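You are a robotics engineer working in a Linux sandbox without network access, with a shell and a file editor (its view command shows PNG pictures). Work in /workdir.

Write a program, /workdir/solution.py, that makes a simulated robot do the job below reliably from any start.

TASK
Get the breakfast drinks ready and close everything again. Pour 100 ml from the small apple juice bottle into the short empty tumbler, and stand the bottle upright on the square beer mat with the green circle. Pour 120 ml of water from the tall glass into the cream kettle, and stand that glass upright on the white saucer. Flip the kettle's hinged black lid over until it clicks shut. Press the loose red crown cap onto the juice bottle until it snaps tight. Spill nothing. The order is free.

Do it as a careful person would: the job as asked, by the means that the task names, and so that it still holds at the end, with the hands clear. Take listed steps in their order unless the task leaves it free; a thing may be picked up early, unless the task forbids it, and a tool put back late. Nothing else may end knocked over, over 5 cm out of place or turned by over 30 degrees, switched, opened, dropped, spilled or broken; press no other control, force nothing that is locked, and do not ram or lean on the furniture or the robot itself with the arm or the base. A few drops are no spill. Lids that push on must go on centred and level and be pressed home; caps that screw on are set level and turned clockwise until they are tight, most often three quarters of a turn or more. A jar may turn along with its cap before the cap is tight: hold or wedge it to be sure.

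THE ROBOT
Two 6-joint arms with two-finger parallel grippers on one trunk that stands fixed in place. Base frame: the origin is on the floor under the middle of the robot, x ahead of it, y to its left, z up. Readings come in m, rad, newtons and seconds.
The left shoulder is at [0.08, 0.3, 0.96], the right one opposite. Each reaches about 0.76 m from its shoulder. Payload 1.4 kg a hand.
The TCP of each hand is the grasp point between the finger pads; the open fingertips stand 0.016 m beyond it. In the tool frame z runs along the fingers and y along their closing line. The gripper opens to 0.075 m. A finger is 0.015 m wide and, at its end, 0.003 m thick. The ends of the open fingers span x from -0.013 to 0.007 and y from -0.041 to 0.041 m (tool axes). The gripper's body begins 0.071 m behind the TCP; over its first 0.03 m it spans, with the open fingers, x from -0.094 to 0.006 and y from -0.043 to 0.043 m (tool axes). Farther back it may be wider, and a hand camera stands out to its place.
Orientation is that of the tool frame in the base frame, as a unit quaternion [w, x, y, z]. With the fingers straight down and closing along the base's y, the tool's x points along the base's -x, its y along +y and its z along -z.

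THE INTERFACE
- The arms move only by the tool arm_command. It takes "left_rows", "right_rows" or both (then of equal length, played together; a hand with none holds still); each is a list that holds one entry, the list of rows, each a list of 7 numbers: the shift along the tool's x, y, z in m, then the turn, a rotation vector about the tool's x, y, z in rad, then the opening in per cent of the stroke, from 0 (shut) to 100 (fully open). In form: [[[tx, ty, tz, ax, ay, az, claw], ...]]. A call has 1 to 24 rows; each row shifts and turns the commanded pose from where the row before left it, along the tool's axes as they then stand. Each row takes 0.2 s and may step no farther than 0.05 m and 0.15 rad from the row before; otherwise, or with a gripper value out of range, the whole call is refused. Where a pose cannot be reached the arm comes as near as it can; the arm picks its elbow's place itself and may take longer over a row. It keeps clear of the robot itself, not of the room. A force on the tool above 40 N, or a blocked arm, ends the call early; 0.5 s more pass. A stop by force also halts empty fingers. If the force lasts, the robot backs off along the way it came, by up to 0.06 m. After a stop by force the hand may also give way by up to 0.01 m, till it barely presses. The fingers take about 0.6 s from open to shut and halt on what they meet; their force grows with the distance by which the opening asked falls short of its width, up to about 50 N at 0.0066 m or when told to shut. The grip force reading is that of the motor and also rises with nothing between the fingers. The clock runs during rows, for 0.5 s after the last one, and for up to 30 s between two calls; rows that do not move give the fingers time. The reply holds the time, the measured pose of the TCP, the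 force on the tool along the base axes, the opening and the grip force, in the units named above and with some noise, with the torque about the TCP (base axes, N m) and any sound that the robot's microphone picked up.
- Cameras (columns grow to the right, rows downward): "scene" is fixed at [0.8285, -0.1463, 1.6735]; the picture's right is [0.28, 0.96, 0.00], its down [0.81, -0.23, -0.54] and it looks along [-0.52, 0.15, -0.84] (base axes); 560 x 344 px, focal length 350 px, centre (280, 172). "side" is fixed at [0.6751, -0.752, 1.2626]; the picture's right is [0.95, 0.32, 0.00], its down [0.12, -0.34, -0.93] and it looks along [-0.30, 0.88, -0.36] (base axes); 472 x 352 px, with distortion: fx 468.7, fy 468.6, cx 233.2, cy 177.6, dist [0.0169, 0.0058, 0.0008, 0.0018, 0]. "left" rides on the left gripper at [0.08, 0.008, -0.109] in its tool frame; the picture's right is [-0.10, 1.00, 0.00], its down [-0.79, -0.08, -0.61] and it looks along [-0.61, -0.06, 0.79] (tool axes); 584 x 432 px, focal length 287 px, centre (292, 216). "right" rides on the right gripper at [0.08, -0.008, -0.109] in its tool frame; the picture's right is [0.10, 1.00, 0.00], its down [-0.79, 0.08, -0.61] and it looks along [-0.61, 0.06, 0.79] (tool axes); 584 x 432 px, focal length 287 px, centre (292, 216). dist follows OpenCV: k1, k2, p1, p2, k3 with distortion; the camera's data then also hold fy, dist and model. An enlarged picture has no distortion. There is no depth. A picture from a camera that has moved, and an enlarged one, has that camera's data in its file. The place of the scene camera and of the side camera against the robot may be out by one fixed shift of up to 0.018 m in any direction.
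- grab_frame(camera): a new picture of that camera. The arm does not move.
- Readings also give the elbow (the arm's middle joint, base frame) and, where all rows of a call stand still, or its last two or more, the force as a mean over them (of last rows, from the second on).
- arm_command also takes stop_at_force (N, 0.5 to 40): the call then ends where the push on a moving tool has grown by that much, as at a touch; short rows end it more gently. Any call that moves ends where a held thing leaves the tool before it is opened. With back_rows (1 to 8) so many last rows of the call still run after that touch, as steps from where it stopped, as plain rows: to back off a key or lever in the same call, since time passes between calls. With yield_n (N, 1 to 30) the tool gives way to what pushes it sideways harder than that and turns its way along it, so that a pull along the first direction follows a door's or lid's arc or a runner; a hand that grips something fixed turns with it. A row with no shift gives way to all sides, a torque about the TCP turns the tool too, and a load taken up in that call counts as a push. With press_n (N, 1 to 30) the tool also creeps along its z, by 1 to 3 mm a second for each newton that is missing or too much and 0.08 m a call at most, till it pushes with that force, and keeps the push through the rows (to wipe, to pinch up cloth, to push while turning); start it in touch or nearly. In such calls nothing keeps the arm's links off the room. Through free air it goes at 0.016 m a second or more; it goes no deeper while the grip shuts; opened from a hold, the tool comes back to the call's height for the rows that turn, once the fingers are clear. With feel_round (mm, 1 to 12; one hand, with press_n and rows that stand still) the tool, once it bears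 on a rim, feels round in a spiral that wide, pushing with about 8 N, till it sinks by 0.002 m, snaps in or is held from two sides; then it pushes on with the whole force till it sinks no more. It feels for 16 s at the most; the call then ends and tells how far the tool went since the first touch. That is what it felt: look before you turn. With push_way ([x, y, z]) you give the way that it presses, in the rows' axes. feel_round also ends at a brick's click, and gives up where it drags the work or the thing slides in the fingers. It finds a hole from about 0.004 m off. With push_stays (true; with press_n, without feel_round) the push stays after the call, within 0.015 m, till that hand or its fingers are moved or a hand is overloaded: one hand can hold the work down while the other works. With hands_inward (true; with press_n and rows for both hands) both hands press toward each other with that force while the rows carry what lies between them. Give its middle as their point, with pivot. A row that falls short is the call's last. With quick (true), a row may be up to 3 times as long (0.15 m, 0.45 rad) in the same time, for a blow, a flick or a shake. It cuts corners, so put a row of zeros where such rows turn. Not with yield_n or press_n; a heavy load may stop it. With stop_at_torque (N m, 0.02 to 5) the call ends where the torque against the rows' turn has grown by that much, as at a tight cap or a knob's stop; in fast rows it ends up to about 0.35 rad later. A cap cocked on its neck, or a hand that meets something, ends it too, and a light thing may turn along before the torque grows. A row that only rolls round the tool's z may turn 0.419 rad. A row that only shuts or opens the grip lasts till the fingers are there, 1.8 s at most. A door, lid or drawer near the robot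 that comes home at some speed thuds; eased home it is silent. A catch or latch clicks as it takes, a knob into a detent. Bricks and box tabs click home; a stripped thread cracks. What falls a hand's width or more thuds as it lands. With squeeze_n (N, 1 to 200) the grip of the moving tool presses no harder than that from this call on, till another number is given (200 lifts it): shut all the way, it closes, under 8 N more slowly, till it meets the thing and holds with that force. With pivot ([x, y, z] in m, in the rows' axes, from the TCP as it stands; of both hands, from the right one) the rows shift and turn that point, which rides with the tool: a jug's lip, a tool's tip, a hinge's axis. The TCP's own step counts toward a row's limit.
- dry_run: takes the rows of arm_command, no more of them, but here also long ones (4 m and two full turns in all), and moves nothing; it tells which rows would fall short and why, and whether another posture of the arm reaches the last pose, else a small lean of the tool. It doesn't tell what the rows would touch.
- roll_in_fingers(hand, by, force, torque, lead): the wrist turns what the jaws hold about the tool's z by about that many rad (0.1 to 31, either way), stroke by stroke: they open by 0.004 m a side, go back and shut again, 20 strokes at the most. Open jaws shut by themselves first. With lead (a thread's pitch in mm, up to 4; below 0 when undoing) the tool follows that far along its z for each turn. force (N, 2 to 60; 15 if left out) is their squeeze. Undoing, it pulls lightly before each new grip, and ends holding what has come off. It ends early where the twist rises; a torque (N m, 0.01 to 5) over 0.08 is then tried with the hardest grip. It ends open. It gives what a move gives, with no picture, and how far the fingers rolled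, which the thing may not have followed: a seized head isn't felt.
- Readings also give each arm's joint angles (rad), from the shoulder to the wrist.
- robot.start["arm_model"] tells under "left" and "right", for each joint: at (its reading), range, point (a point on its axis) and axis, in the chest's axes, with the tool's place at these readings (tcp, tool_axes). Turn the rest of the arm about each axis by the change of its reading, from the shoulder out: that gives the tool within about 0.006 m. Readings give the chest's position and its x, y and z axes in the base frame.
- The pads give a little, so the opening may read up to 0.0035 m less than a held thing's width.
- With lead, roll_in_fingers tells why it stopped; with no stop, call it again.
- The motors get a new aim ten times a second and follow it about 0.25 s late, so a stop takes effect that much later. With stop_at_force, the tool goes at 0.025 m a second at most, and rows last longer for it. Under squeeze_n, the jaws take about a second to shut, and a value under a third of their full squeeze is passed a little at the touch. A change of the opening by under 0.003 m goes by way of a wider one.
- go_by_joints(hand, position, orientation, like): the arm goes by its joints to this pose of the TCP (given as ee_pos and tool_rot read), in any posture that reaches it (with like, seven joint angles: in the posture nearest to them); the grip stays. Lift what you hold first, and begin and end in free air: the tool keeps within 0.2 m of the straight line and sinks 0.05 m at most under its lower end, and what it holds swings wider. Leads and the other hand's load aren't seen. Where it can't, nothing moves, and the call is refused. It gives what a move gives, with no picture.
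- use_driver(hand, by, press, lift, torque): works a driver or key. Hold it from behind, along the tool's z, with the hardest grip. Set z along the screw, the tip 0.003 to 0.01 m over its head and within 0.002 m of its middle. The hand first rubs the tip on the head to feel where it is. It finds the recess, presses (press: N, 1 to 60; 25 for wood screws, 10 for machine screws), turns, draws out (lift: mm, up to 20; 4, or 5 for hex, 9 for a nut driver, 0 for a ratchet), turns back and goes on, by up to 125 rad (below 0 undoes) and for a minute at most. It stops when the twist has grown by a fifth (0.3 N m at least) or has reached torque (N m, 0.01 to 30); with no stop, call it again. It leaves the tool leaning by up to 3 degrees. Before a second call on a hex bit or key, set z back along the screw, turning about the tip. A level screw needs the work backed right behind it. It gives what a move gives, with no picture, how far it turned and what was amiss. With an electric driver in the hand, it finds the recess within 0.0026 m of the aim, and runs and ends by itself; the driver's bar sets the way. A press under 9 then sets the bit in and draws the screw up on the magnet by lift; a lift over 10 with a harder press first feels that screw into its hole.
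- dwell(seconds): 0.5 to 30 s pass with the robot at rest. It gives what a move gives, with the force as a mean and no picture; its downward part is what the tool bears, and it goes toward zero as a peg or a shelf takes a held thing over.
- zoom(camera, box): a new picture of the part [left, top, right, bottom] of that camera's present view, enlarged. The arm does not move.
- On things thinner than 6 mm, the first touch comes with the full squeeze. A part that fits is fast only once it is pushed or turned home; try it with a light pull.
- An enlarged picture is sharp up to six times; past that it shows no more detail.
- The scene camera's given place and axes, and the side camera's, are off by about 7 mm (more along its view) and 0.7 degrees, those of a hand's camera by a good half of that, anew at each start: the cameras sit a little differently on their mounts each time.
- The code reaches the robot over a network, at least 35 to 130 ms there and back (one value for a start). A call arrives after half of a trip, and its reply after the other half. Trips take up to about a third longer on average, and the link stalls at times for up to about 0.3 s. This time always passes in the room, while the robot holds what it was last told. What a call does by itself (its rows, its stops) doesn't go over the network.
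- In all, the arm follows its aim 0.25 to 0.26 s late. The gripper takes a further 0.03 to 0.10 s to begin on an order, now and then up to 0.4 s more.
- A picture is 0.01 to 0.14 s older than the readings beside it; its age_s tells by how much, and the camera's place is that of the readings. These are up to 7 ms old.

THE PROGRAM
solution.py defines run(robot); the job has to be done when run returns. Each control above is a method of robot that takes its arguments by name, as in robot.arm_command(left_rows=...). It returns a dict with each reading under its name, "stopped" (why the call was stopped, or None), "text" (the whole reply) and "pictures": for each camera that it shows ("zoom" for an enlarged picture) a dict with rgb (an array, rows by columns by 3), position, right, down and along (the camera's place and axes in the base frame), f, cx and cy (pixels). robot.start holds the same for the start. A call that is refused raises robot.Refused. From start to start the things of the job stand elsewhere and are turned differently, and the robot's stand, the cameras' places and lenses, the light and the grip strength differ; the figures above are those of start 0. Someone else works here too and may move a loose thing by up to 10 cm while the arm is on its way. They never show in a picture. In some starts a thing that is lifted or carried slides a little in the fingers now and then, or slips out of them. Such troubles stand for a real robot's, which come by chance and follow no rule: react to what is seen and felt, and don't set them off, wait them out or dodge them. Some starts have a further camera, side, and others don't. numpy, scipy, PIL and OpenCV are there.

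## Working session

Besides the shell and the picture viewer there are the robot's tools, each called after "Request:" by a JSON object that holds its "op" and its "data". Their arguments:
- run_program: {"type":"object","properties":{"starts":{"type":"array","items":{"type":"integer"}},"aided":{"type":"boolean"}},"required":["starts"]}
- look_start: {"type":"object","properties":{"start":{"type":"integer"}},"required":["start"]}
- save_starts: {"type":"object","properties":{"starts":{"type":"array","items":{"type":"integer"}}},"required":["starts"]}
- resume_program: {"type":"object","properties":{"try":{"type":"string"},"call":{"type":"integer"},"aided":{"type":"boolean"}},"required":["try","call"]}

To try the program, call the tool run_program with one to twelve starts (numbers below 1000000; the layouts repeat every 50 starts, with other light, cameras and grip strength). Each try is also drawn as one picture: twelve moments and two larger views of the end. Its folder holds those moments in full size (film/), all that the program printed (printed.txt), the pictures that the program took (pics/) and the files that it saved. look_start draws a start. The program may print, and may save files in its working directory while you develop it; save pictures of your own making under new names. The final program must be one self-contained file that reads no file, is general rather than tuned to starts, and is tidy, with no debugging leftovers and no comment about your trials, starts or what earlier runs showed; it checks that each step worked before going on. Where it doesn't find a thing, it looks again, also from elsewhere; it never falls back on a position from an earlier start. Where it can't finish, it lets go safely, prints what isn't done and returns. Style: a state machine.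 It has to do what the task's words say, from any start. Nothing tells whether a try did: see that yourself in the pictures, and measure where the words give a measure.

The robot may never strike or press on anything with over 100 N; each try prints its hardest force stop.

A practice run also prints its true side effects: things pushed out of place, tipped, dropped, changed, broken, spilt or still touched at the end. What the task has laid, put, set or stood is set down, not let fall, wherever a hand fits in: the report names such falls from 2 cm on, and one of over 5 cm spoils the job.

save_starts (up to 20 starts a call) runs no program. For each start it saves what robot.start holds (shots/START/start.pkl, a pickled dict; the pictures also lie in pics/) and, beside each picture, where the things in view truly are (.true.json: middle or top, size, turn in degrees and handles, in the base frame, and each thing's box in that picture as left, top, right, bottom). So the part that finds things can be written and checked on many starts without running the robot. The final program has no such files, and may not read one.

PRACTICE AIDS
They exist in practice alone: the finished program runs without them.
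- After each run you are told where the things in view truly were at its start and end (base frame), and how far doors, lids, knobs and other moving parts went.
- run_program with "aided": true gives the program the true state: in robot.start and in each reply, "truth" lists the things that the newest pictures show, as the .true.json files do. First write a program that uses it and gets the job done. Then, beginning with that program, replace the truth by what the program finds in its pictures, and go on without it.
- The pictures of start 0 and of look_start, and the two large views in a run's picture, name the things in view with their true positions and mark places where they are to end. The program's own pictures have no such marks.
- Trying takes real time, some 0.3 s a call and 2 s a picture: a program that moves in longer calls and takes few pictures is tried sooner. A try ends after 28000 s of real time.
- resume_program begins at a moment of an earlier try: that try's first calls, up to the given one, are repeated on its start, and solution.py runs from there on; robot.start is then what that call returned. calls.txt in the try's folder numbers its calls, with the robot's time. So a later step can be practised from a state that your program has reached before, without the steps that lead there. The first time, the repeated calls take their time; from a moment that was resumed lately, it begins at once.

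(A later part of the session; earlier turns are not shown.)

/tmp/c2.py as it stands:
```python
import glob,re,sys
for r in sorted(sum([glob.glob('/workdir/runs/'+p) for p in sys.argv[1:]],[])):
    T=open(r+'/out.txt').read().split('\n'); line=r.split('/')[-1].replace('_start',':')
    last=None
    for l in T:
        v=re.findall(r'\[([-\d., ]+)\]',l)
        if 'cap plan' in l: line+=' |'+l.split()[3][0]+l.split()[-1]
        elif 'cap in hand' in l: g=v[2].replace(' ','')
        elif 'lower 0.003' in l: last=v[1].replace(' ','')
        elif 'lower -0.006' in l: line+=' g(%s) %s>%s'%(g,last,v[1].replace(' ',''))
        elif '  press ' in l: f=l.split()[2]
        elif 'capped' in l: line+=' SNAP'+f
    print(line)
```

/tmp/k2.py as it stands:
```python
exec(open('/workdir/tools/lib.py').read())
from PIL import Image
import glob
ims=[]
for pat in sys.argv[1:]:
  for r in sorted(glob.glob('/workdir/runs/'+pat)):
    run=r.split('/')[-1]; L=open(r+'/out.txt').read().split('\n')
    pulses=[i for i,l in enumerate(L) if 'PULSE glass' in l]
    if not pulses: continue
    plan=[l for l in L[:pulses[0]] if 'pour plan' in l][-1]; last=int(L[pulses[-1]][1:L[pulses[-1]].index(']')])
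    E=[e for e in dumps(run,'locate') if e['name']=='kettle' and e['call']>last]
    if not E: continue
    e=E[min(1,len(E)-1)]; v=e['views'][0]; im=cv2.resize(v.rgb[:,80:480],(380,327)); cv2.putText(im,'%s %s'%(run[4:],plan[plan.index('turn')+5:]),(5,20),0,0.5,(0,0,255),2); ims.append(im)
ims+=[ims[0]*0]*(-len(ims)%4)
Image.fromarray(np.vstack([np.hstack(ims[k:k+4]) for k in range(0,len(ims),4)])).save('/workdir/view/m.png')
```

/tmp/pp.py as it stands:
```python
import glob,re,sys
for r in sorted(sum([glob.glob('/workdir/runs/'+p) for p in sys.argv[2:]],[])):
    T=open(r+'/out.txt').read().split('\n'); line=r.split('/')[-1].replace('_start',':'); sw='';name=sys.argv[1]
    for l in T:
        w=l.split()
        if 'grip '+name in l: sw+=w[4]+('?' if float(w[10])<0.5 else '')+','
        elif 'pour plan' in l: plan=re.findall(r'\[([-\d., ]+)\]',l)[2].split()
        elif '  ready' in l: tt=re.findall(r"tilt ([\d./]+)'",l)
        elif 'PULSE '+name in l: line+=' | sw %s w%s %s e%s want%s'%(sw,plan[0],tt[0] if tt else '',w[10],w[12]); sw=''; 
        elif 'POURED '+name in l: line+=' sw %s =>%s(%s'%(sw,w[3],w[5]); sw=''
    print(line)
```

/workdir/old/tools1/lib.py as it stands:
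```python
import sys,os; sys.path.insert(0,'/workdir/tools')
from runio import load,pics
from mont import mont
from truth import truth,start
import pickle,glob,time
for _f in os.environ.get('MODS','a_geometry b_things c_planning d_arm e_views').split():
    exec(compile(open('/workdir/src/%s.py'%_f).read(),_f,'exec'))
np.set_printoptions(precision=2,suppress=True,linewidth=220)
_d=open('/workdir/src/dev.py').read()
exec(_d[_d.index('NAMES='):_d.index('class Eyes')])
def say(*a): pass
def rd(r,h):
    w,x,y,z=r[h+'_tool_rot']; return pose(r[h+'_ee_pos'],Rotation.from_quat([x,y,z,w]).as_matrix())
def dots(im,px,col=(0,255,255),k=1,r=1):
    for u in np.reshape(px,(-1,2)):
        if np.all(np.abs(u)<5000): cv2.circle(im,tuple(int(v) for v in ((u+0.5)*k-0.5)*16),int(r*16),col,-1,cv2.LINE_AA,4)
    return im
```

View /workdir/view/m.png

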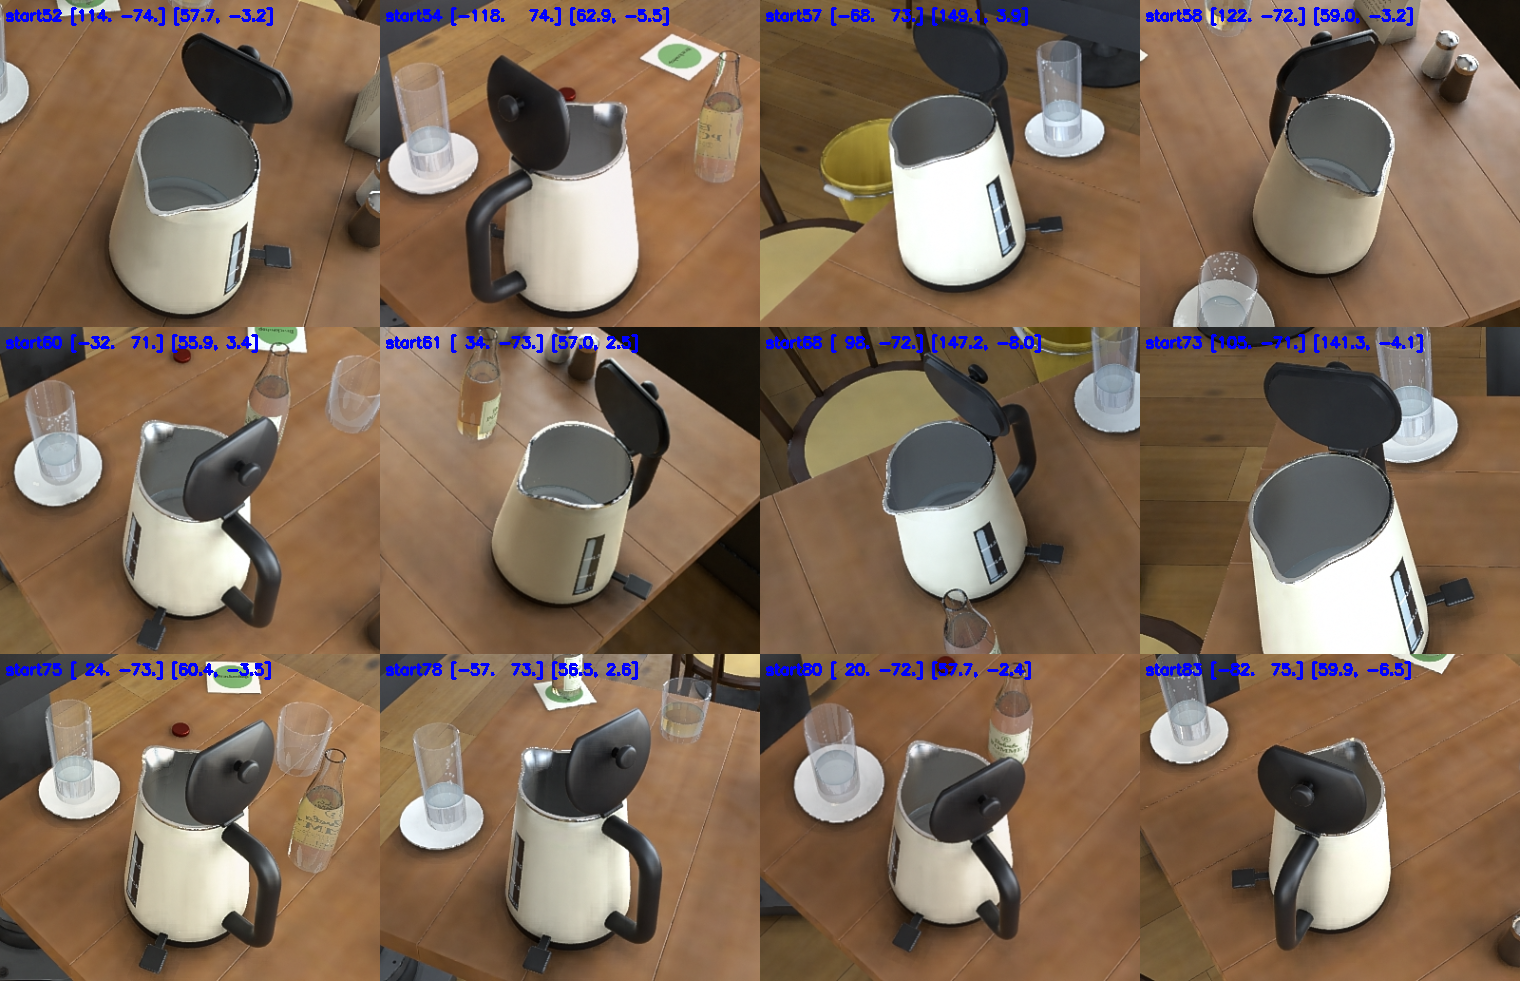

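Request:
{"op": "run_program", "data": {"starts": [200,201,203,205,206,209,212,213,214,215,216,217]}}

```text
start 200: the program ran to its end; ended at 393 s after 282 calls; force stops 0; side effects: none; picture: runs/062_start200/film.png
truly, at the start (base frame, m): apple juice bottle middle [0.604, 0.117, 0.841], turned -54.0 degrees; whisky tumbler middle [0.471, 0.176, 0.79], turned 65.0 degrees; beer mat middle [0.256, 0.205, 0.747], turned -73.0 degrees; highball glass middle [0.52, -0.016, 0.821], turned -1.0 degrees; kettle middle [0.508, -0.222, 0.844], turned -166.0 degrees; left saucer middle [0.282, -0.064, 0.753], turned 93.0 degrees; kettle lid middle [0.488, -0.227, 1.002], turned to 81.8 degrees (shut 0.0, open 82.0); kettle switch middle [0.462, -0.134, 0.768], turned to 0.0 degrees (shut 0.0, open 14.0); crown cap middle [0.3, 0.06, 0.75], turned 90.0 degrees; table menu middle [0.77, 0.14, 0.816], turned -90.0 degrees
truly, at the end (base frame, m): apple juice bottle middle [0.252, 0.206, 0.843], turned -9.0 degrees; whisky tumbler middle [0.471, 0.176, 0.79], turned 65.0 degrees; beer mat middle [0.256, 0.205, 0.747], turned -73.0 degrees; highball glass middle [0.278, -0.059, 0.827], turned 54.0 degrees; kettle middle [0.508, -0.222, 0.844], turned -166.0 degrees; left saucer middle [0.282, -0.064, 0.753], turned 93.0 degrees; kettle lid middle [0.536, -0.215, 0.945], turned to -0.0 degrees (shut 0.0, open 82.0); crown cap middle [0.252, 0.206, 0.938], turned 29.0 degrees
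truly, parts that move: kettle lid turns from 0 (shut) to 82 (open) degrees: 81.8 at the start, -0 to 81.8 on the way, -0 at the end; kettle switch turns from 0 (shut) to 14 (open) degrees: 0 at the start, 0 to 0 on the way, 0 at the end
All done.
Poured 103 ml of 100 ml into the tumbler.
Poured 120 ml of 120 ml into the kettle.

start 201: the program ran to its end; ended at 369 s after 289 calls; force stops 0; side effects: none; picture: runs/062_start201/film.png
truly, at the start (base frame, m): apple juice bottle middle [0.444, 0.188, 0.841], turned -75.0 degrees; whisky tumbler middle [0.571, 0.162, 0.79], turned 123.0 degrees; beer mat middle [0.416, 0.303, 0.747], turned -80.0 degrees; highball glass middle [0.545, 0.047, 0.821], turned -138.0 degrees; kettle middle [0.553, -0.143, 0.844], turned 23.0 degrees; left saucer middle [0.281, -0.187, 0.753], turned -2.0 degrees; kettle lid middle [0.573, -0.134, 1.002], turned to 81.8 degrees (shut 0.0, open 82.0); crown cap middle [0.3, 0.11, 0.75], turned 90.0 degrees; kettle switch middle [0.613, -0.222, 0.768], turned to 0.0 degrees (shut 0.0, open 14.0); table menu middle [0.77, 0.19, 0.816], turned -90.0 degrees
truly, at the end (base frame, m): apple juice bottle middle [0.416, 0.305, 0.843], turned -70.0 degrees; whisky tumbler middle [0.571, 0.162, 0.79], turned 123.0 degrees; beer mat middle [0.416, 0.303, 0.747], turned -80.0 degrees; highball glass middle [0.283, -0.188, 0.827], turned 162.0 degrees; kettle middle [0.553, -0.143, 0.844], turned 23.0 degrees; left saucer middle [0.281, -0.187, 0.753], turned -2.0 degrees; kettle lid middle [0.527, -0.153, 0.945], turned to -0.0 degrees (shut 0.0, open 82.0); crown cap middle [0.416, 0.305, 0.938], turned 129.0 degrees
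truly, parts that move: kettle lid turns from 0 (shut) to 82 (open) degrees: 81.8 at the start, -0 to 81.8 on the way, -0 at the end; kettle switch turns from 0 (shut) to 14 (open) degrees: 0 at the start, 0 to 0 on the way, 0 at the end
All done.
Poured 102 ml of 100 ml into the tumbler.
Poured 120 ml of 120 ml into the kettle.

start 203: the program ran to its end; ended at 391 s after 285 calls; force stops 0; side effects: none; picture: runs/062_start203/film.png
truly, at the start (base frame, m): apple juice bottle middle [0.581, 0.209, 0.841], turned -124.0 degrees; whisky tumbler middle [0.593, 0.385, 0.79], turned -1.0 degrees; beer mat middle [0.383, 0.319, 0.747], turned 109.0 degrees; highball glass middle [0.427, 0.112, 0.821], turned -32.0 degrees; kettle middle [0.544, -0.112, 0.844], turned -176.0 degrees; left saucer middle [0.316, -0.094, 0.753], turned 108.0 degrees; kettle lid middle [0.522, -0.114, 1.002], turned to 81.8 degrees (shut 0.0, open 82.0); crown cap middle [0.35, 0.16, 0.75], turned 90.0 degrees; kettle switch middle [0.514, -0.017, 0.768], turned to 0.0 degrees (shut 0.0, open 14.0); table menu middle [0.82, 0.24, 0.816], turned -90.0 degrees
truly, at the end (base frame, m): apple juice bottle middle [0.384, 0.322, 0.843], turned -78.0 degrees; whisky tumbler middle [0.593, 0.385, 0.79], turned -1.0 degrees; beer mat middle [0.383, 0.319, 0.747], turned 109.0 degrees; highball glass middle [0.314, -0.092, 0.827], turned -2.0 degrees; kettle middle [0.544, -0.112, 0.844], turned -176.0 degrees; left saucer middle [0.316, -0.094, 0.753], turned 108.0 degrees; kettle lid middle [0.572, -0.111, 0.945], turned to -0.0 degrees (shut 0.0, open 82.0); crown cap middle [0.384, 0.322, 0.938], turned -112.0 degrees
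truly, parts that move: kettle lid turns from 0 (shut) to 82 (open) degrees: 81.8 at the start, -0 to 81.8 on the way, -0 at the end; kettle switch turns from 0 (shut) to 14 (open) degrees: 0 at the start, 0 to 0 on the way, 0 at the end
All done.
Poured 99 ml of 100 ml into the tumbler.
Poured 118 ml of 120 ml into the kettle.

start 205: the program ran to its end; ended at 519 s after 358 calls; force stops 0; side effects: none; picture: runs/062_start205/film.png
truly, at the start (base frame, m): apple juice bottle middle [0.667, 0.086, 0.841], turned 19.0 degrees; whisky tumbler middle [0.694, 0.211, 0.79], turned -106.0 degrees; beer mat middle [0.486, 0.241, 0.747], turned -104.0 degrees; highball glass middle [0.537, 0.128, 0.821], turned 74.0 degrees; kettle middle [0.621, -0.121, 0.844], turned 128.0 degrees; left saucer middle [0.322, -0.082, 0.753], turned 18.0 degrees; kettle lid middle [0.607, -0.104, 1.002], turned to 81.8 degrees (shut 0.0, open 82.0); crown cap middle [0.35, 0.11, 0.75], turned 90.0 degrees; kettle switch middle [0.683, -0.043, 0.768], turned to 0.0 degrees (shut 0.0, open 14.0); table menu middle [0.82, 0.19, 0.816], turned -90.0 degrees
truly, at the end (base frame, m): apple juice bottle middle [0.486, 0.241, 0.843], turned 21.0 degrees; whisky tumbler middle [0.694, 0.211, 0.79], turned -106.0 degrees; beer mat middle [0.486, 0.241, 0.747], turned -104.0 degrees; highball glass middle [0.322, -0.073, 0.828], turned 104.0 degrees; kettle middle [0.621, -0.121, 0.844], turned 128.0 degrees; left saucer middle [0.322, -0.081, 0.753], turned 17.0 degrees; kettle lid middle [0.637, -0.144, 0.945], turned to -0.0 degrees (shut 0.0, open 82.0); crown cap middle [0.486, 0.241, 0.938], turned 115.0 degrees
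truly, parts that move: kettle lid turns from 0 (shut) to 82 (open) degrees: 81.8 at the start, -0 to 81.8 on the way, -0 at the end; kettle switch turns from 0 (shut) to 14 (open) degrees: 0 at the start, 0 to 0 on the way, 0 at the end
Trouble with the glass: the glass slipped in the fingers
All done.
Poured 97 ml of 100 ml into the tumbler.
Poured 119 ml of 120 ml into the kettle.

start 206: the program ran to its end; ended at 488 s after 324 calls; force stops 0; side effects: none; picture: runs/062_start206/film.png
truly, at the start (base frame, m): apple juice bottle middle [0.596, 0.129, 0.841], turned 85.0 degrees; whisky tumbler middle [0.713, 0.333, 0.79], turned 150.0 degrees; beer mat middle [0.432, 0.307, 0.747], turned 86.0 degrees; highball glass middle [0.375, -0.005, 0.821], turned -11.0 degrees; kettle middle [0.632, -0.082, 0.844], turned 112.0 degrees; left saucer middle [0.406, -0.133, 0.753], turned -168.0 degrees; kettle lid middle [0.624, -0.062, 1.002], turned to 81.8 degrees (shut 0.0, open 82.0); crown cap middle [0.35, 0.11, 0.75], turned 90.0 degrees; kettle switch middle [0.713, -0.024, 0.768], turned to 0.0 degrees (shut 0.0, open 14.0); table menu middle [0.82, 0.19, 0.816], turned -90.0 degrees
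truly, at the end (base frame, m): apple juice bottle middle [0.434, 0.306, 0.843], turned 102.0 degrees; whisky tumbler middle [0.713, 0.333, 0.79], turned 150.0 degrees; beer mat middle [0.432, 0.307, 0.747], turned 86.0 degrees; highball glass middle [0.406, -0.13, 0.827], turned 38.0 degrees; kettle middle [0.632, -0.082, 0.844], turned 112.0 degrees; left saucer middle [0.406, -0.133, 0.753], turned -168.0 degrees; kettle lid middle [0.642, -0.108, 0.945], turned to -0.0 degrees (shut 0.0, open 82.0); crown cap middle [0.434, 0.306, 0.938], turned 96.0 degrees
truly, parts that move: kettle lid turns from 0 (shut) to 82 (open) degrees: 81.8 at the start, -0 to 81.8 on the way, -0 at the end; kettle switch turns from 0 (shut) to 14 (open) degrees: 0 at the start, 0 to 0 on the way, 0 at the end
All done.
Poured 100 ml of 100 ml into the tumbler.
Poured 116 ml of 120 ml into the kettle.

start 209: the program ran to its end; ended at 456 s after 305 calls; force stops 0; side effects: none; picture: runs/062_start209/film.png
truly, at the start (base frame, m): apple juice bottle middle [0.646, -0.024, 0.841], turned -76.0 degrees; whisky tumbler middle [0.739, 0.278, 0.79], turned -143.0 degrees; beer mat middle [0.472, 0.236, 0.747], turned -87.0 degrees; highball glass middle [0.551, -0.028, 0.821], turned 102.0 degrees; kettle middle [0.672, -0.23, 0.844], turned -3.0 degrees; left saucer middle [0.45, -0.232, 0.753], turned 52.0 degrees; kettle lid middle [0.694, -0.231, 1.002], turned to 81.8 degrees (shut 0.0, open 82.0); crown cap middle [0.4, 0.06, 0.75], turned 90.0 degrees; kettle switch middle [0.691, -0.328, 0.768], turned to 0.0 degrees (shut 0.0, open 14.0)
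truly, at the end (base frame, m): apple juice bottle middle [0.47, 0.236, 0.843], turned -70.0 degrees; whisky tumbler middle [0.739, 0.278, 0.79], turned -143.0 degrees; beer mat middle [0.472, 0.236, 0.747], turned -87.0 degrees; highball glass middle [0.452, -0.228, 0.827], turned 106.0 degrees; kettle middle [0.672, -0.23, 0.844], turned -3.0 degrees; left saucer middle [0.45, -0.232, 0.753], turned 52.0 degrees; kettle lid middle [0.644, -0.228, 0.945], turned to -0.0 degrees (shut 0.0, open 82.0); crown cap middle [0.47, 0.236, 0.938], turned 117.0 degrees
truly, parts that move: kettle lid turns from 0 (shut) to 82 (open) degrees: 81.8 at the start, -0 to 81.8 on the way, -0 at the end; kettle switch turns from 0 (shut) to 14 (open) degrees: 0 at the start, 0 to 0 on the way, 0 at the end
All done.
Poured 102 ml of 100 ml into the tumbler.
Poured 117 ml of 120 ml into the kettle.

start 212: the program ran to its end; ended at 370 s after 277 calls; force stops 0; side effects: none; picture: runs/062_start212/film.png
truly, at the start (base frame, m): apple juice bottle middle [0.571, 0.107, 0.841], turned -162.0 degrees; whisky tumbler middle [0.555, 0.335, 0.79], turned 25.0 degrees; beer mat middle [0.314, 0.299, 0.747], turned -16.0 degrees; highball glass middle [0.584, 0.003, 0.821], turned 69.0 degrees; kettle middle [0.631, -0.192, 0.844], turned -8.0 degrees; left saucer middle [0.356, -0.165, 0.753], turned 45.0 degrees; kettle lid middle [0.653, -0.194, 1.002], turned to 81.8 degrees (shut 0.0, open 82.0); crown cap middle [0.35, 0.11, 0.75], turned 90.0 degrees; kettle switch middle [0.641, -0.291, 0.768], turned to 0.0 degrees (shut 0.0, open 14.0); table menu middle [0.82, 0.19, 0.816], turned -90.0 degrees
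truly, at the end (base frame, m): apple juice bottle middle [0.311, 0.296, 0.843], turned -108.0 degrees; whisky tumbler middle [0.555, 0.335, 0.79], turned 25.0 degrees; beer mat middle [0.314, 0.299, 0.747], turned -16.0 degrees; highball glass middle [0.356, -0.165, 0.827], turned 104.0 degrees; kettle middle [0.631, -0.192, 0.844], turned -9.0 degrees; left saucer middle [0.356, -0.165, 0.753], turned 45.0 degrees; kettle lid middle [0.603, -0.187, 0.945], turned to -0.0 degrees (shut 0.0, open 82.0); crown cap middle [0.311, 0.296, 0.938], turned 126.0 degrees
truly, parts that move: kettle lid turns from 0 (shut) to 82 (open) degrees: 81.8 at the start, -0 to 81.8 on the way, -0 at the end; kettle switch turns from 0 (shut) to 14 (open) degrees: 0 at the start, 0 to 0 on the way, 0 at the end
All done.
Poured 100 ml of 100 ml into the tumbler.
Poured 122 ml of 120 ml into the kettle.

start 213: the program ran to its end; ended at 466 s after 329 calls; force stops 0; side effects: none; picture: runs/062_start213/film.png
truly, at the start (base frame, m): apple juice bottle middle [0.606, 0.21, 0.841], turned -89.0 degrees; whisky tumbler middle [0.715, 0.199, 0.79], turned -40.0 degrees; beer mat middle [0.308, 0.374, 0.747], turned -29.0 degrees; highball glass middle [0.524, 0.154, 0.821], turned 105.0 degrees; kettle middle [0.6, -0.09, 0.844], turned -8.0 degrees; left saucer middle [0.369, -0.012, 0.753], turned -141.0 degrees; kettle lid middle [0.622, -0.093, 1.002], turned to 81.8 degrees (shut 0.0, open 82.0); crown cap middle [0.35, 0.16, 0.75], turned 90.0 degrees; kettle switch middle [0.61, -0.189, 0.768], turned to 0.0 degrees (shut 0.0, open 14.0); table menu middle [0.82, 0.24, 0.816], turned -90.0 degrees
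truly, at the end (base frame, m): apple juice bottle middle [0.311, 0.379, 0.843], turned -12.0 degrees; whisky tumbler middle [0.715, 0.199, 0.79], turned -40.0 degrees; beer mat middle [0.308, 0.374, 0.747], turned -29.0 degrees; highball glass middle [0.367, -0.013, 0.827], turned 48.0 degrees; kettle middle [0.6, -0.09, 0.844], turned -8.0 degrees; left saucer middle [0.369, -0.012, 0.753], turned -141.0 degrees; kettle lid middle [0.572, -0.086, 0.945], turned to -0.0 degrees (shut 0.0, open 82.0); crown cap middle [0.311, 0.379, 0.938], turned 135.0 degrees
truly, parts that move: kettle lid turns from 0 (shut) to 82 (open) degrees: 81.8 at the start, -0 to 81.8 on the way, -0 at the end; kettle switch turns from 0 (shut) to 14 (open) degrees: 0 at the start, 0 to 0 on the way, 0 at the end
All done.
Poured 102 ml of 100 ml into the tumbler.
Poured 119 ml of 120 ml into the kettle.

start 214: the program ran to its end; ended at 398 s after 302 calls; force stops 0; side effects: none; picture: runs/062_start214/film.png
truly, at the start (base frame, m): apple juice bottle middle [0.471, 0.128, 0.841], turned -26.0 degrees; whisky tumbler middle [0.492, 0.257, 0.79], turned 160.0 degrees; beer mat middle [0.376, 0.248, 0.747], turned -124.0 degrees; highball glass middle [0.368, -0.03, 0.821], turned 8.0 degrees; kettle middle [0.576, -0.099, 0.844], turned 32.0 degrees; left saucer middle [0.321, -0.215, 0.753], turned -118.0 degrees; kettle lid middle [0.594, -0.088, 1.002], turned to 81.8 degrees (shut 0.0, open 82.0); kettle switch middle [0.647, -0.169, 0.768], turned to 0.0 degrees (shut 0.0, open 14.0)
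truly, at the end (base frame, m): apple juice bottle middle [0.377, 0.251, 0.843], turned -14.0 degrees; whisky tumbler middle [0.492, 0.257, 0.79], turned 160.0 degrees; beer mat middle [0.376, 0.248, 0.747], turned -124.0 degrees; highball glass middle [0.324, -0.216, 0.827], turned -11.0 degrees; kettle middle [0.576, -0.099, 0.844], turned 32.0 degrees; left saucer middle [0.321, -0.215, 0.753], turned -118.0 degrees; kettle lid middle [0.552, -0.114, 0.945], turned to -0.0 degrees (shut 0.0, open 82.0); crown cap middle [0.377, 0.251, 0.938], turned 119.0 degrees
truly, parts that move: kettle lid turns from 0 (shut) to 82 (open) degrees: 81.8 at the start, -0 to 81.8 on the way, -0 at the end; kettle switch turns from 0 (shut) to 14 (open) degrees: 0 at the start, 0 to 0 on the way, 0 at the end
All done.
Poured 102 ml of 100 ml into the tumbler.
Poured 120 ml of 120 ml into the kettle.

start 215: the program ran to its end; ended at 373 s after 281 calls; force stops 0; side effects: none; picture: runs/062_start215/film.png
truly, at the start (base frame, m): apple juice bottle middle [0.486, 0.042, 0.841], turned 112.0 degrees; whisky tumbler middle [0.697, 0.256, 0.79], turned 50.0 degrees; beer mat middle [0.389, 0.272, 0.747], turned 69.0 degrees; highball glass middle [0.596, 0.036, 0.821], turned 169.0 degrees; kettle middle [0.679, -0.178, 0.844], turned -17.0 degrees; left saucer middle [0.398, -0.194, 0.753], turned 90.0 degrees; kettle lid middle [0.7, -0.184, 1.002], turned to 81.8 degrees (shut 0.0, open 82.0); crown cap middle [0.35, 0.11, 0.75], turned 90.0 degrees; kettle switch middle [0.675, -0.277, 0.768], turned to 0.0 degrees (shut 0.0, open 14.0); table menu middle [0.82, 0.19, 0.816], turned -90.0 degrees
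truly, at the end (base frame, m): apple juice bottle middle [0.39, 0.27, 0.843], turned 133.0 degrees; whisky tumbler middle [0.697, 0.256, 0.79], turned 50.0 degrees; beer mat middle [0.389, 0.272, 0.747], turned 69.0 degrees; highball glass middle [0.395, -0.193, 0.827], turned -173.0 degrees; kettle middle [0.679, -0.178, 0.844], turned -17.0 degrees; left saucer middle [0.398, -0.194, 0.753], turned 90.0 degrees; kettle lid middle [0.652, -0.169, 0.945], turned to -0.0 degrees (shut 0.0, open 82.0); crown cap middle [0.39, 0.27, 0.938], turned -130.0 degrees
truly, parts that move: kettle lid turns from 0 (shut) to 82 (open) degrees: 81.8 at the start, -0 to 81.8 on the way, -0 at the end; kettle switch turns from 0 (shut) to 14 (open) degrees: 0 at the start, 0 to 0 on the way, 0 at the end
All done.
Poured 95 ml of 100 ml into the tumbler.
Poured 116 ml of 120 ml into the kettle.

start 216: the program ran to its end; ended at 460 s after 328 calls; force stops 0; side effects: none; picture: runs/062_start216/film.png
truly, at the start (base frame, m): apple juice bottle middle [0.628, 0.191, 0.841], turned 27.0 degrees; whisky tumbler middle [0.582, 0.331, 0.79], turned -33.0 degrees; beer mat middle [0.354, 0.312, 0.747], turned 39.0 degrees; highball glass middle [0.432, 0.081, 0.821], turned -136.0 degrees; kettle middle [0.57, -0.066, 0.844], turned 179.0 degrees; left saucer middle [0.277, 0.003, 0.753], turned 40.0 degrees; kettle lid middle [0.548, -0.066, 1.002], turned to 81.8 degrees (shut 0.0, open 82.0); crown cap middle [0.3, 0.16, 0.75], turned 90.0 degrees; kettle switch middle [0.547, 0.031, 0.768], turned to 0.0 degrees (shut 0.0, open 14.0); table menu middle [0.77, 0.24, 0.816], turned -90.0 degrees; salt cellar middle [0.79, 0.12, 0.785],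 turned 90.0 degrees
truly, at the end (base frame, m): apple juice bottle middle [0.354, 0.314, 0.843], turned 75.0 degrees; whisky tumbler middle [0.582, 0.331, 0.79], turned -32.0 degrees; beer mat middle [0.354, 0.312, 0.747], turned 39.0 degrees; highball glass middle [0.281, 0.013, 0.829], turned -128.0 degrees; kettle middle [0.57, -0.066, 0.844], turned 179.0 degrees; left saucer middle [0.277, 0.003, 0.753], turned 40.0 degrees; kettle lid middle [0.598, -0.066, 0.945], turned to -0.0 degrees (shut 0.0, open 82.0); crown cap middle [0.354, 0.314, 0.938], turned 126.0 degrees
truly, parts that move: kettle lid turns from 0 (shut) to 82 (open) degrees: 81.8 at the start, -0 to 81.8 on the way, -0 at the end; kettle switch turns from 0 (shut) to 14 (open) degrees: 0 at the start, 0 to 0 on the way, 0 at the end
All done.
Poured 97 ml of 100 ml into the tumbler.
Poured 120 ml of 120 ml into the kettle.

start 217: the program ran to its end; ended at 463 s after 331 calls; force stops 0; side effects: none; picture: runs/062_start217/film.png
truly, at the start (base frame, m): apple juice bottle middle [0.607, 0.055, 0.841], turned 145.0 degrees; whisky tumbler middle [0.762, 0.272, 0.79], turned -41.0 degrees; beer mat middle [0.361, 0.235, 0.747], turned -70.0 degrees; highball glass middle [0.498, 0.136, 0.821], turned 3.0 degrees; kettle middle [0.593, -0.188, 0.844], turned -9.0 degrees; left saucer middle [0.361, -0.083, 0.753], turned -96.0 degrees; kettle lid middle [0.615, -0.191, 1.002], turned to 81.8 degrees (shut 0.0, open 82.0); crown cap middle [0.4, 0.11, 0.75], turned 90.0 degrees; kettle switch middle [0.602, -0.287, 0.768], turned to 0.0 degrees (shut 0.0, open 14.0)
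truly, at the end (base frame, m): apple juice bottle middle [0.357, 0.232, 0.843], turned 119.0 degrees; whisky tumbler middle [0.762, 0.272, 0.79], turned -41.0 degrees; beer mat middle [0.361, 0.235, 0.747], turned -69.0 degrees; highball glass middle [0.362, -0.088, 0.827], turned -13.0 degrees; kettle middle [0.593, -0.188, 0.844], turned -9.0 degrees; left saucer middle [0.361, -0.083, 0.753], turned -96.0 degrees; kettle lid middle [0.565, -0.183, 0.945], turned to -0.0 degrees (shut 0.0, open 82.0); crown cap middle [0.357, 0.232, 0.938], turned -164.0 degrees
truly, parts that move: kettle lid turns from 0 (shut) to 82 (open) degrees: 81.8 at the start, -0 to 81.8 on the way, -0 at the end; kettle switch turns from 0 (shut) to 14 (open) degrees: 0 at the start, 0 to 0 on the way, 0 at the end
All done.
Poured 99 ml of 100 ml into the tumbler.
Poured 120 ml of 120 ml into the kettle.
```

```bash
cd /workdir && grep -H "standing off" runs/06[12]_*/out.txt | sed 's/runs\///; s/\/out.txt//; s/ true None//' | awk '{printf "%s %s  ", $1, $NF; if (NR%6==0) print ""}'; echo; grep -n "grip glass\|plan glass\|TROUBLE\|STATE\|down:\|standing\|stand plan\|saucer" runs/062_start216/out.txt | cut -c1-200 | sed -n '/plan glass/,/standing/p' | head -50;  OMP_NUM_THREADS=1 python3 /tmp/pp.py glass '062_*'; OMP_NUM_THREADS=1 python3 /tmp/c2.py '062_*'
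```

```text
061_start52:[49] [351.7]  061_start52:[143] [3.7]  061_start52:[206] [164.8]  061_start52:[299] [4.2]  061_start52:[317] [3.7]  061_start52:[321] [4.2]  
061_start54:[47] [230.8]  061_start54:[124] [2.5]  061_start54:[143] [273.2]  061_start54:[221] [1.1]  061_start54:[266] [2.5]  061_start54:[270] [1.1]  
061_start57:[47] [201.8]  061_start57:[135] [1.5]  061_start57:[183] [278.0]  061_start57:[287] [12.4]  061_start57:[321] [3.1]  061_start57:[340] [1.5]  
061_start57:[344] [3.1]  061_start58:[49] [285.0]  061_start58:[143] [4.4]  061_start58:[207] [203.2]  061_start58:[350] [1.3]  061_start58:[369] [4.4]  
061_start58:[373] [1.3]  061_start60:[49] [199.7]  061_start60:[130] [1.0]  061_start60:[147] [236.5]  061_start60:[228] [2.1]  061_start60:[271] [1.0]  
061_start60:[275] [2.1]  061_start61:[47] [143.7]  061_start61:[130] [4.1]  061_start61:[147] [348.0]  061_start61:[225] [1.2]  061_start61:[266] [4.1]  
061_start61:[270] [1.2]  061_start68:[47] [297.3]  061_start68:[130] [1.6]  061_start68:[148] [347.3]  061_start68:[248] [0.3]  061_start68:[298] [1.6]  
061_start68:[302] [0.3]  061_start73:[47] [194.4]  061_start73:[131] [1.8]  061_start73:[149] [295.6]  061_start73:[232] [5.2]  061_start73:[277] [1.8]  
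061_start73:[281] [5.2]  061_start75:[47] [259.6]  061_start75:[126] [3.9]  061_start75:[143] [417.1]  061_start75:[225] [2.6]  061_start75:[273] [3.9]  
061_start75:[277] [2.6]  061_start78:[47] [206.3]  061_start78:[133] [2.1]  061_start78:[208] [255.7]  061_start78:[329] [8.4]  061_start78:[346] [2.1]  
061_start78:[350] [8.4]  061_start80:[49] [149.5]  061_start80:[134] [2.5]  061_start80:[151] [245.2]  061_start80:[233] [2.0]  061_start80:[276] [2.5]  
061_start80:[280] [2.0]  061_start83:[49] [186.3]  061_start83:[130] [2.4]  061_start83:[174] [203.5]  061_start83:[252] [1.3]  061_start83:[269] [2.4]  
061_start83:[273] [1.3]  062_start200:[49] [241.4]  062_start200:[130] [2.2]  062_start200:[148] [358.4]  062_start200:[237] [2.1]  062_start200:[278] [2.2]  
062_start200:[282] [2.1]  062_start201:[49] [118.5]  062_start201:[136] [1.5]  062_start201:[182] [353.2]  062_start201:[266] [3.5]  062_start201:[285] [1.5]  
062_start201:[289] [3.5]  062_start203:[49] [227.9]  062_start203:[126] [1.1]  062_start203:[174] [233.4]  062_start203:[262] [1.9]  062_start203:[281] [1.1]  
062_start203:[285] [1.9]  062_start205:[52] [298.2]  062_start205:[151] [295.5]  062_start205:[186] [3.1]  062_start205:[204] [238.5]  062_start205:[302] [1.3]  
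062_start205:[354] [3.1]  062_start205:[358] [1.3]  062_start206:[49] [242.2]  062_start206:[155] [1.8]  062_start206:[200] [132.8]  062_start206:[302] [2.1]  
062_start206:[320] [1.8]  062_start206:[324] [2.1]  062_start209:[51] [225.4]  062_start209:[133] [2.2]  062_start209:[152] [312.8]  062_start209:[252] [1.7]  
062_start209:[301] [2.2]  062_start209:[305] [1.7]  062_start212:[49] [322.9]  062_start212:[127] [1.5]  062_start212:[172] [284.2]  062_start212:[255] [2.3]  
062_start212:[273] [1.5]  062_start212:[277] [2.3]  062_start213:[49] [226.5]  062_start213:[129] [3.7]  062_start213:[146] [340.1]  062_start213:[281] [4.3]  
062_start213:[325] [3.7]  062_start213:[329] [4.3]  062_start214:[49] [189.6]  062_start214:[134] [2.6]  062_start214:[152] [153.4]  062_start214:[255] [2.6]  
062_start214:[298] [2.6]  062_start214:[302] [2.6]  062_start215:[49] [250.1]  062_start215:[131] [1.9]  062_start215:[179] [303.0]  062_start215:[259] [0.2]  
062_start215:[277] [1.9]  062_start215:[281] [0.2]  062_start216:[47] [175.5]  062_start216:[177] [10.0]  062_start216:[196] [301.5]  062_start216:[276] [2.9]  
062_start216:[324] [10.0]  062_start216:[328] [2.9]  062_start217:[56] [257.8]  062_start217:[138] [4.0]  062_start217:[156] [307.9]  062_start217:[256] [2.6]  
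062_start217:[327] [4.0]  062_start217:[331] [2.6]  
30:[48]    plan glass right [22.7] [4.9, 0.0, 109.1] pitch 10
38:[58] STATE lift_vessel glass t 132.5
43:[64]       grip glass  swing 0 slide 0 q 0.60 seen 0.51 err None
44:[64] STATE carry_to_receiver glass t 136.4
52:[69] STATE pour_pulse glass t 145.4
60:[79]       grip glass  swing -2 slide 0 q 0.44 seen 0.62 err None
62:[81] STATE carry_to_stand glass t 162.9
69:[84]    stand plan [32.6]
70:[87]       grip glass  swing -2 slide 0 q 0.60 seen 0.45 err None
75:[92] STATE carry_to_receiver glass t 178.9
83:[96] STATE pour_pulse glass t 185.2
91:[109]       grip glass  swing -4 slide 0 q 0.39 seen 0.61 err None
93:[111] STATE carry_to_stand glass t 202.5
100:[114]    stand plan [32.6]
101:[117]       grip glass  swing -4 slide 0 q 0.57 seen 0.41 err None
106:[122] STATE carry_to_receiver glass t 218.6
114:[126] STATE pour_pulse glass t 224.8
122:[140]       grip glass  swing -10 slide 0 q 0.40 seen 0.57 err None
124:[142] STATE carry_to_stand glass t 242.8
131:[145]    stand plan [32.6]
132:[148]       grip glass  swing -4 slide 0 q 0.31 seen 0.46 err None
137:[154]       locate saucer  ['scene'] reach 0.035 moved [0.6, -0.8, 0.0] q 0.93 seen 0.81 err None
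138:[154]       presence saucer q 0.89 seen 0.81 ratio 0.99
139:[160]    down: tool err [2.6, 3.7, 10.0] true err None
140:[162] STATE clear_hands glass t 266.7
141:[164] STATE choose glass t 273.9
142:[164] STATE check_drink glass t 273.9
155:[177]    standing off by [10.0] true None
062:200 | sw 0, w-84.  e0.00 want90.0 sw 0, =>93.8(90.0) | sw  w-84.  e0.34 want26.2 sw 0, =>119.5(120.0)
062:201 | sw 0, w53.  e0.00 want90.0 sw 0, =>85.7(90.0) | sw  w53.  e-0.39 want34.3 sw 2, =>120.7(124.0)
062:203 | sw 0, w-65.  e0.00 want90.0 sw -2,0, =>93.7(90.0) | sw  w-65.  e0.34 want26.2 sw -2, =>118.9(120.0)
062:205 | sw 0, w105.  e0.00 want90.0 sw -4, =>86.3(79.4) | sw  w103.  e0.63 want28.7 sw -2, =>112.1(119.1) | sw  w103.  e0.24 want9.0 sw 0, =>118.9(121.1)
062:206 | sw 0, w108.  e0.00 want90.0 sw 0,0, =>95.0(90.0) | sw  w108.  e0.45 want25.0 sw 0,0, =>117.9(120.0)
062:209 | sw 0, w-46.  e0.00 want90.0 sw 0, =>85.1(90.0) | sw  w-46.  e-0.45 want34.9 sw 0, =>116.1(120.0)
062:212 | sw 0, w-39.  e0.00 want90.0 sw 0, =>95.4(90.0) | sw  w-39.  e0.49 want24.6 sw 0, =>123.9(120.0)
062:213 | sw 0, w26.  e0.00 want90.0 sw 0, =>86.8(90.0) | sw  w26.  e-0.29 want33.2 sw -2, =>119.5(116.1)
062:214 | sw 0, w62.  e0.00 want90.0 sw 0, =>77.6(90.0) | sw  w62.  e-1.14 want42.4 sw 0, =>117.8(120.0)
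062:215 | sw 0, w-55.  e0.00 want90.0 sw -2, =>90.3(84.9) | sw  w-55.  e0.49 want25.2 sw -2, =>116.1(115.5)
062:216 | sw 0, w117.  e0.00 want90.0 sw -2,-2?, =>87.4(84.8) | sw  w117.  e0.24 want27.7 sw -4,-4?, =>112.7(115.1) | sw  w117.  e0.10 want9.0 sw -10,-4?, =>118.4(121.7)
062:217 | sw 0, w25.  e0.00 want90.0 sw 0, =>87.4(90.0) | sw  w25.  e-0.23 want32.5 sw 0, =>120.7(120.0)
062:200 |l0 g(-4.8,-0.0,14.4) -0.3,-0.0,4.2>-0.3,0.2,-2.7 SNAP6
062:201 |l12 g(-2.6,-1.8,15.9) 0.0,-0.1,1.8>0.8,0.8,-4.3 SNAP10
062:203 |l0 g(-3.9,0.8,12.2) 0.4,0.2,3.6>2.0,1.8,-1.6 SNAP4
062:205 |l20 g(1.1,0.2,16.0) 0.1,-0.2,3.9>1.2,0.2,-3.8 SNAP8
062:206 |l12 g(-2.2,-1.8,16.6) 0.2,-0.3,0.4>0.4,0.4,-3.3 SNAP8
062:209 |l12 g(-2.0,-1.0,17.7) 1.2,-0.8,3.3>1.1,-0.0,-0.3 SNAP12
062:212 |l0 g(-0.6,-0.2,16.0) 0.3,-0.3,2.8>0.8,0.2,-1.9 SNAP4
062:213 |l0 g(-5.4,0.8,13.2) 0.2,0.1,4.2>-0.6,-0.3,-2.8 SNAP6
062:214 |l12 g(-2.3,-1.0,16.2) 0.1,-0.1,3.3>0.8,-0.0,-3.5 SNAP8
062:215 |l0 g(-0.4,-0.4,15.3) -0.3,0.2,3.4>0.4,0.6,-4.1 SNAP10
062:216 |l0 g(-6.7,0.6,15.7) 0.4,0.0,2.7>1.7,0.0,-0.7 SNAP16
062:217 |l0 g(-3.2,0.4,16.8) 0.2,-0.3,3.1>1.5,-0.6,-0.4 g(-3.2,0.6,16.8) -0.2,0.3,2.4>0.6,-0.1,-3.3 SNAP8
```

```bash
cd /workdir && sed -i "s/view\/m.png/view\/m.png/" /tmp/k2.py && OMP_NUM_THREADS=1 python3 /tmp/k2.py '062_*'; grep -n "grip glass\|plan glass\|TROUBLE\|STATE\|down:\|standing\|stand plan\|saucer\|grasp" runs/062_start205/out.txt | cut -c1-200 | sed -n '/plan glass/,$p' | head -70
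```

```text
32:[53]    plan glass right [24.3] [4.9, 0.0, 109.1] pitch 10
37:[64]    grasp glass width 0.0594 tool err [1.3, -1.5, -1.1]
38:[64] STATE lift_vessel glass t 137.8
43:[70]       grip glass  swing 0 slide 0 q 0.69 seen 0.84 err None
44:[70] STATE carry_to_receiver glass t 141.9
52:[75] STATE pour_pulse glass t 150.8
60:[85]       grip glass  swing -4 slide 0 q 0.59 seen 0.94 err None
63:[87] STATE carry_to_receiver glass t 168.0
71:[91] STATE pour_pulse glass t 171.1
79:[104]       grip glass  swing -2 slide 0 q 0.60 seen 0.95 err None
82:[106] STATE carry_to_receiver glass t 188.2
90:[110] STATE pour_pulse glass t 190.1
98:[123]       grip glass  swing 0 slide 25 q 0.46 seen 0.86 err None
99:[123] TROUBLE Trouble('the glass slipped in the fingers') 
100:[123] STATE recover glass t 205.1
101:[123]    stand plan [34.9]
102:[131]    down: tool err [-1.2, -0.6, -3.8] true err None
103:[133] STATE clear_hands glass t 220.6
104:[135] STATE choose glass t 228.4
105:[135] STATE check_drink glass t 228.4
122:[151]    standing off by [295.5] true None
123:[151] STATE take_vessel glass t 263.4
124:[151]    plan glass right [23.9] [4.9, 0.0, 109.1] pitch 10
129:[160]    grasp glass width 0.0589 tool err [0.8, -0.0, -0.9]
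130:[160] STATE lift_vessel glass t 280.4
135:[166]       grip glass  swing 0 slide 0 q 0.67 seen 0.87 err None
136:[166] STATE carry_to_stand glass t 284.5
143:[169]    stand plan [31.3]
144:[171]       grip glass  swing -4 slide 0 q 0.45 seen 0.91 err None
145:[172]       locate saucer  ['scene'] reach 0.035 moved [0.0, 0.0, 0.0] q 0.89 seen 0.81 err None
146:[172]       presence saucer q 0.85 seen 0.81 ratio 1.00
147:[178]    down: tool err [0.9, 1.0, 0.4] true err None
148:[180] STATE clear_hands glass t 297.4
149:[182] STATE choose glass t 304.3
150:[182] STATE check_drink glass t 304.3
159:[186]    standing off by [3.1] true None
160:[186] STATE clear_hands glass t 304.3
161:[186] STATE choose glass t 304.3
162:[186] STATE shut_lid lid t 304.3
177:[199] STATE clear_hands lid t 318.8
178:[200] STATE choose lid t 322.8
179:[200] STATE check_drink bottle t 322.8
188:[204]    standing off by [238.5] true None
189:[204] STATE take_vessel bottle t 322.8
199:[216]    grasp bottle width 0.0548 tool err [0.0, 0.0, -1.5]
200:[216] STATE lift_vessel bottle t 338.7
206:[222] STATE carry_to_receiver bottle t 342.8
214:[226] STATE pour_pulse bottle t 349.1
223:[237] STATE carry_to_stand bottle t 366.9
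230:[240]    stand plan [25.0]
236:[249] STATE carry_to_receiver bottle t 387.0
244:[253] STATE pour_pulse bottle t 391.0
253:[266] STATE carry_to_stand bottle t 408.7
260:[269]    stand plan [25.0]
268:[285]    down: tool err [0.4, -0.6, -0.3] true err None
269:[287] STATE clear_hands bottle t 437.4
270:[289] STATE choose bottle t 443.0
271:[289] STATE check_drink bottle t 443.0
284:[302]    standing off by [1.3] true None
285:[302] STATE clear_hands bottle t 468.1
286:[302] STATE choose bottle t 468.1
287:[302] STATE take_cap cap t 468.1
304:[323]    grasp cap width 0.0286 tool err [2.3, -1.7, 3.0]
306:[325] STATE carry_cap cap t 486.4
310:[329] STATE aim_cap cap t 489.1
322:[340] STATE press_cap cap t 500.5
330:[348] STATE clear_hands cap t 512.7
331:[350] STATE choose cap t 517.3
332:[350] STATE check_drink glass t 517.3
341:[354]    standing off by [3.1] true None
```

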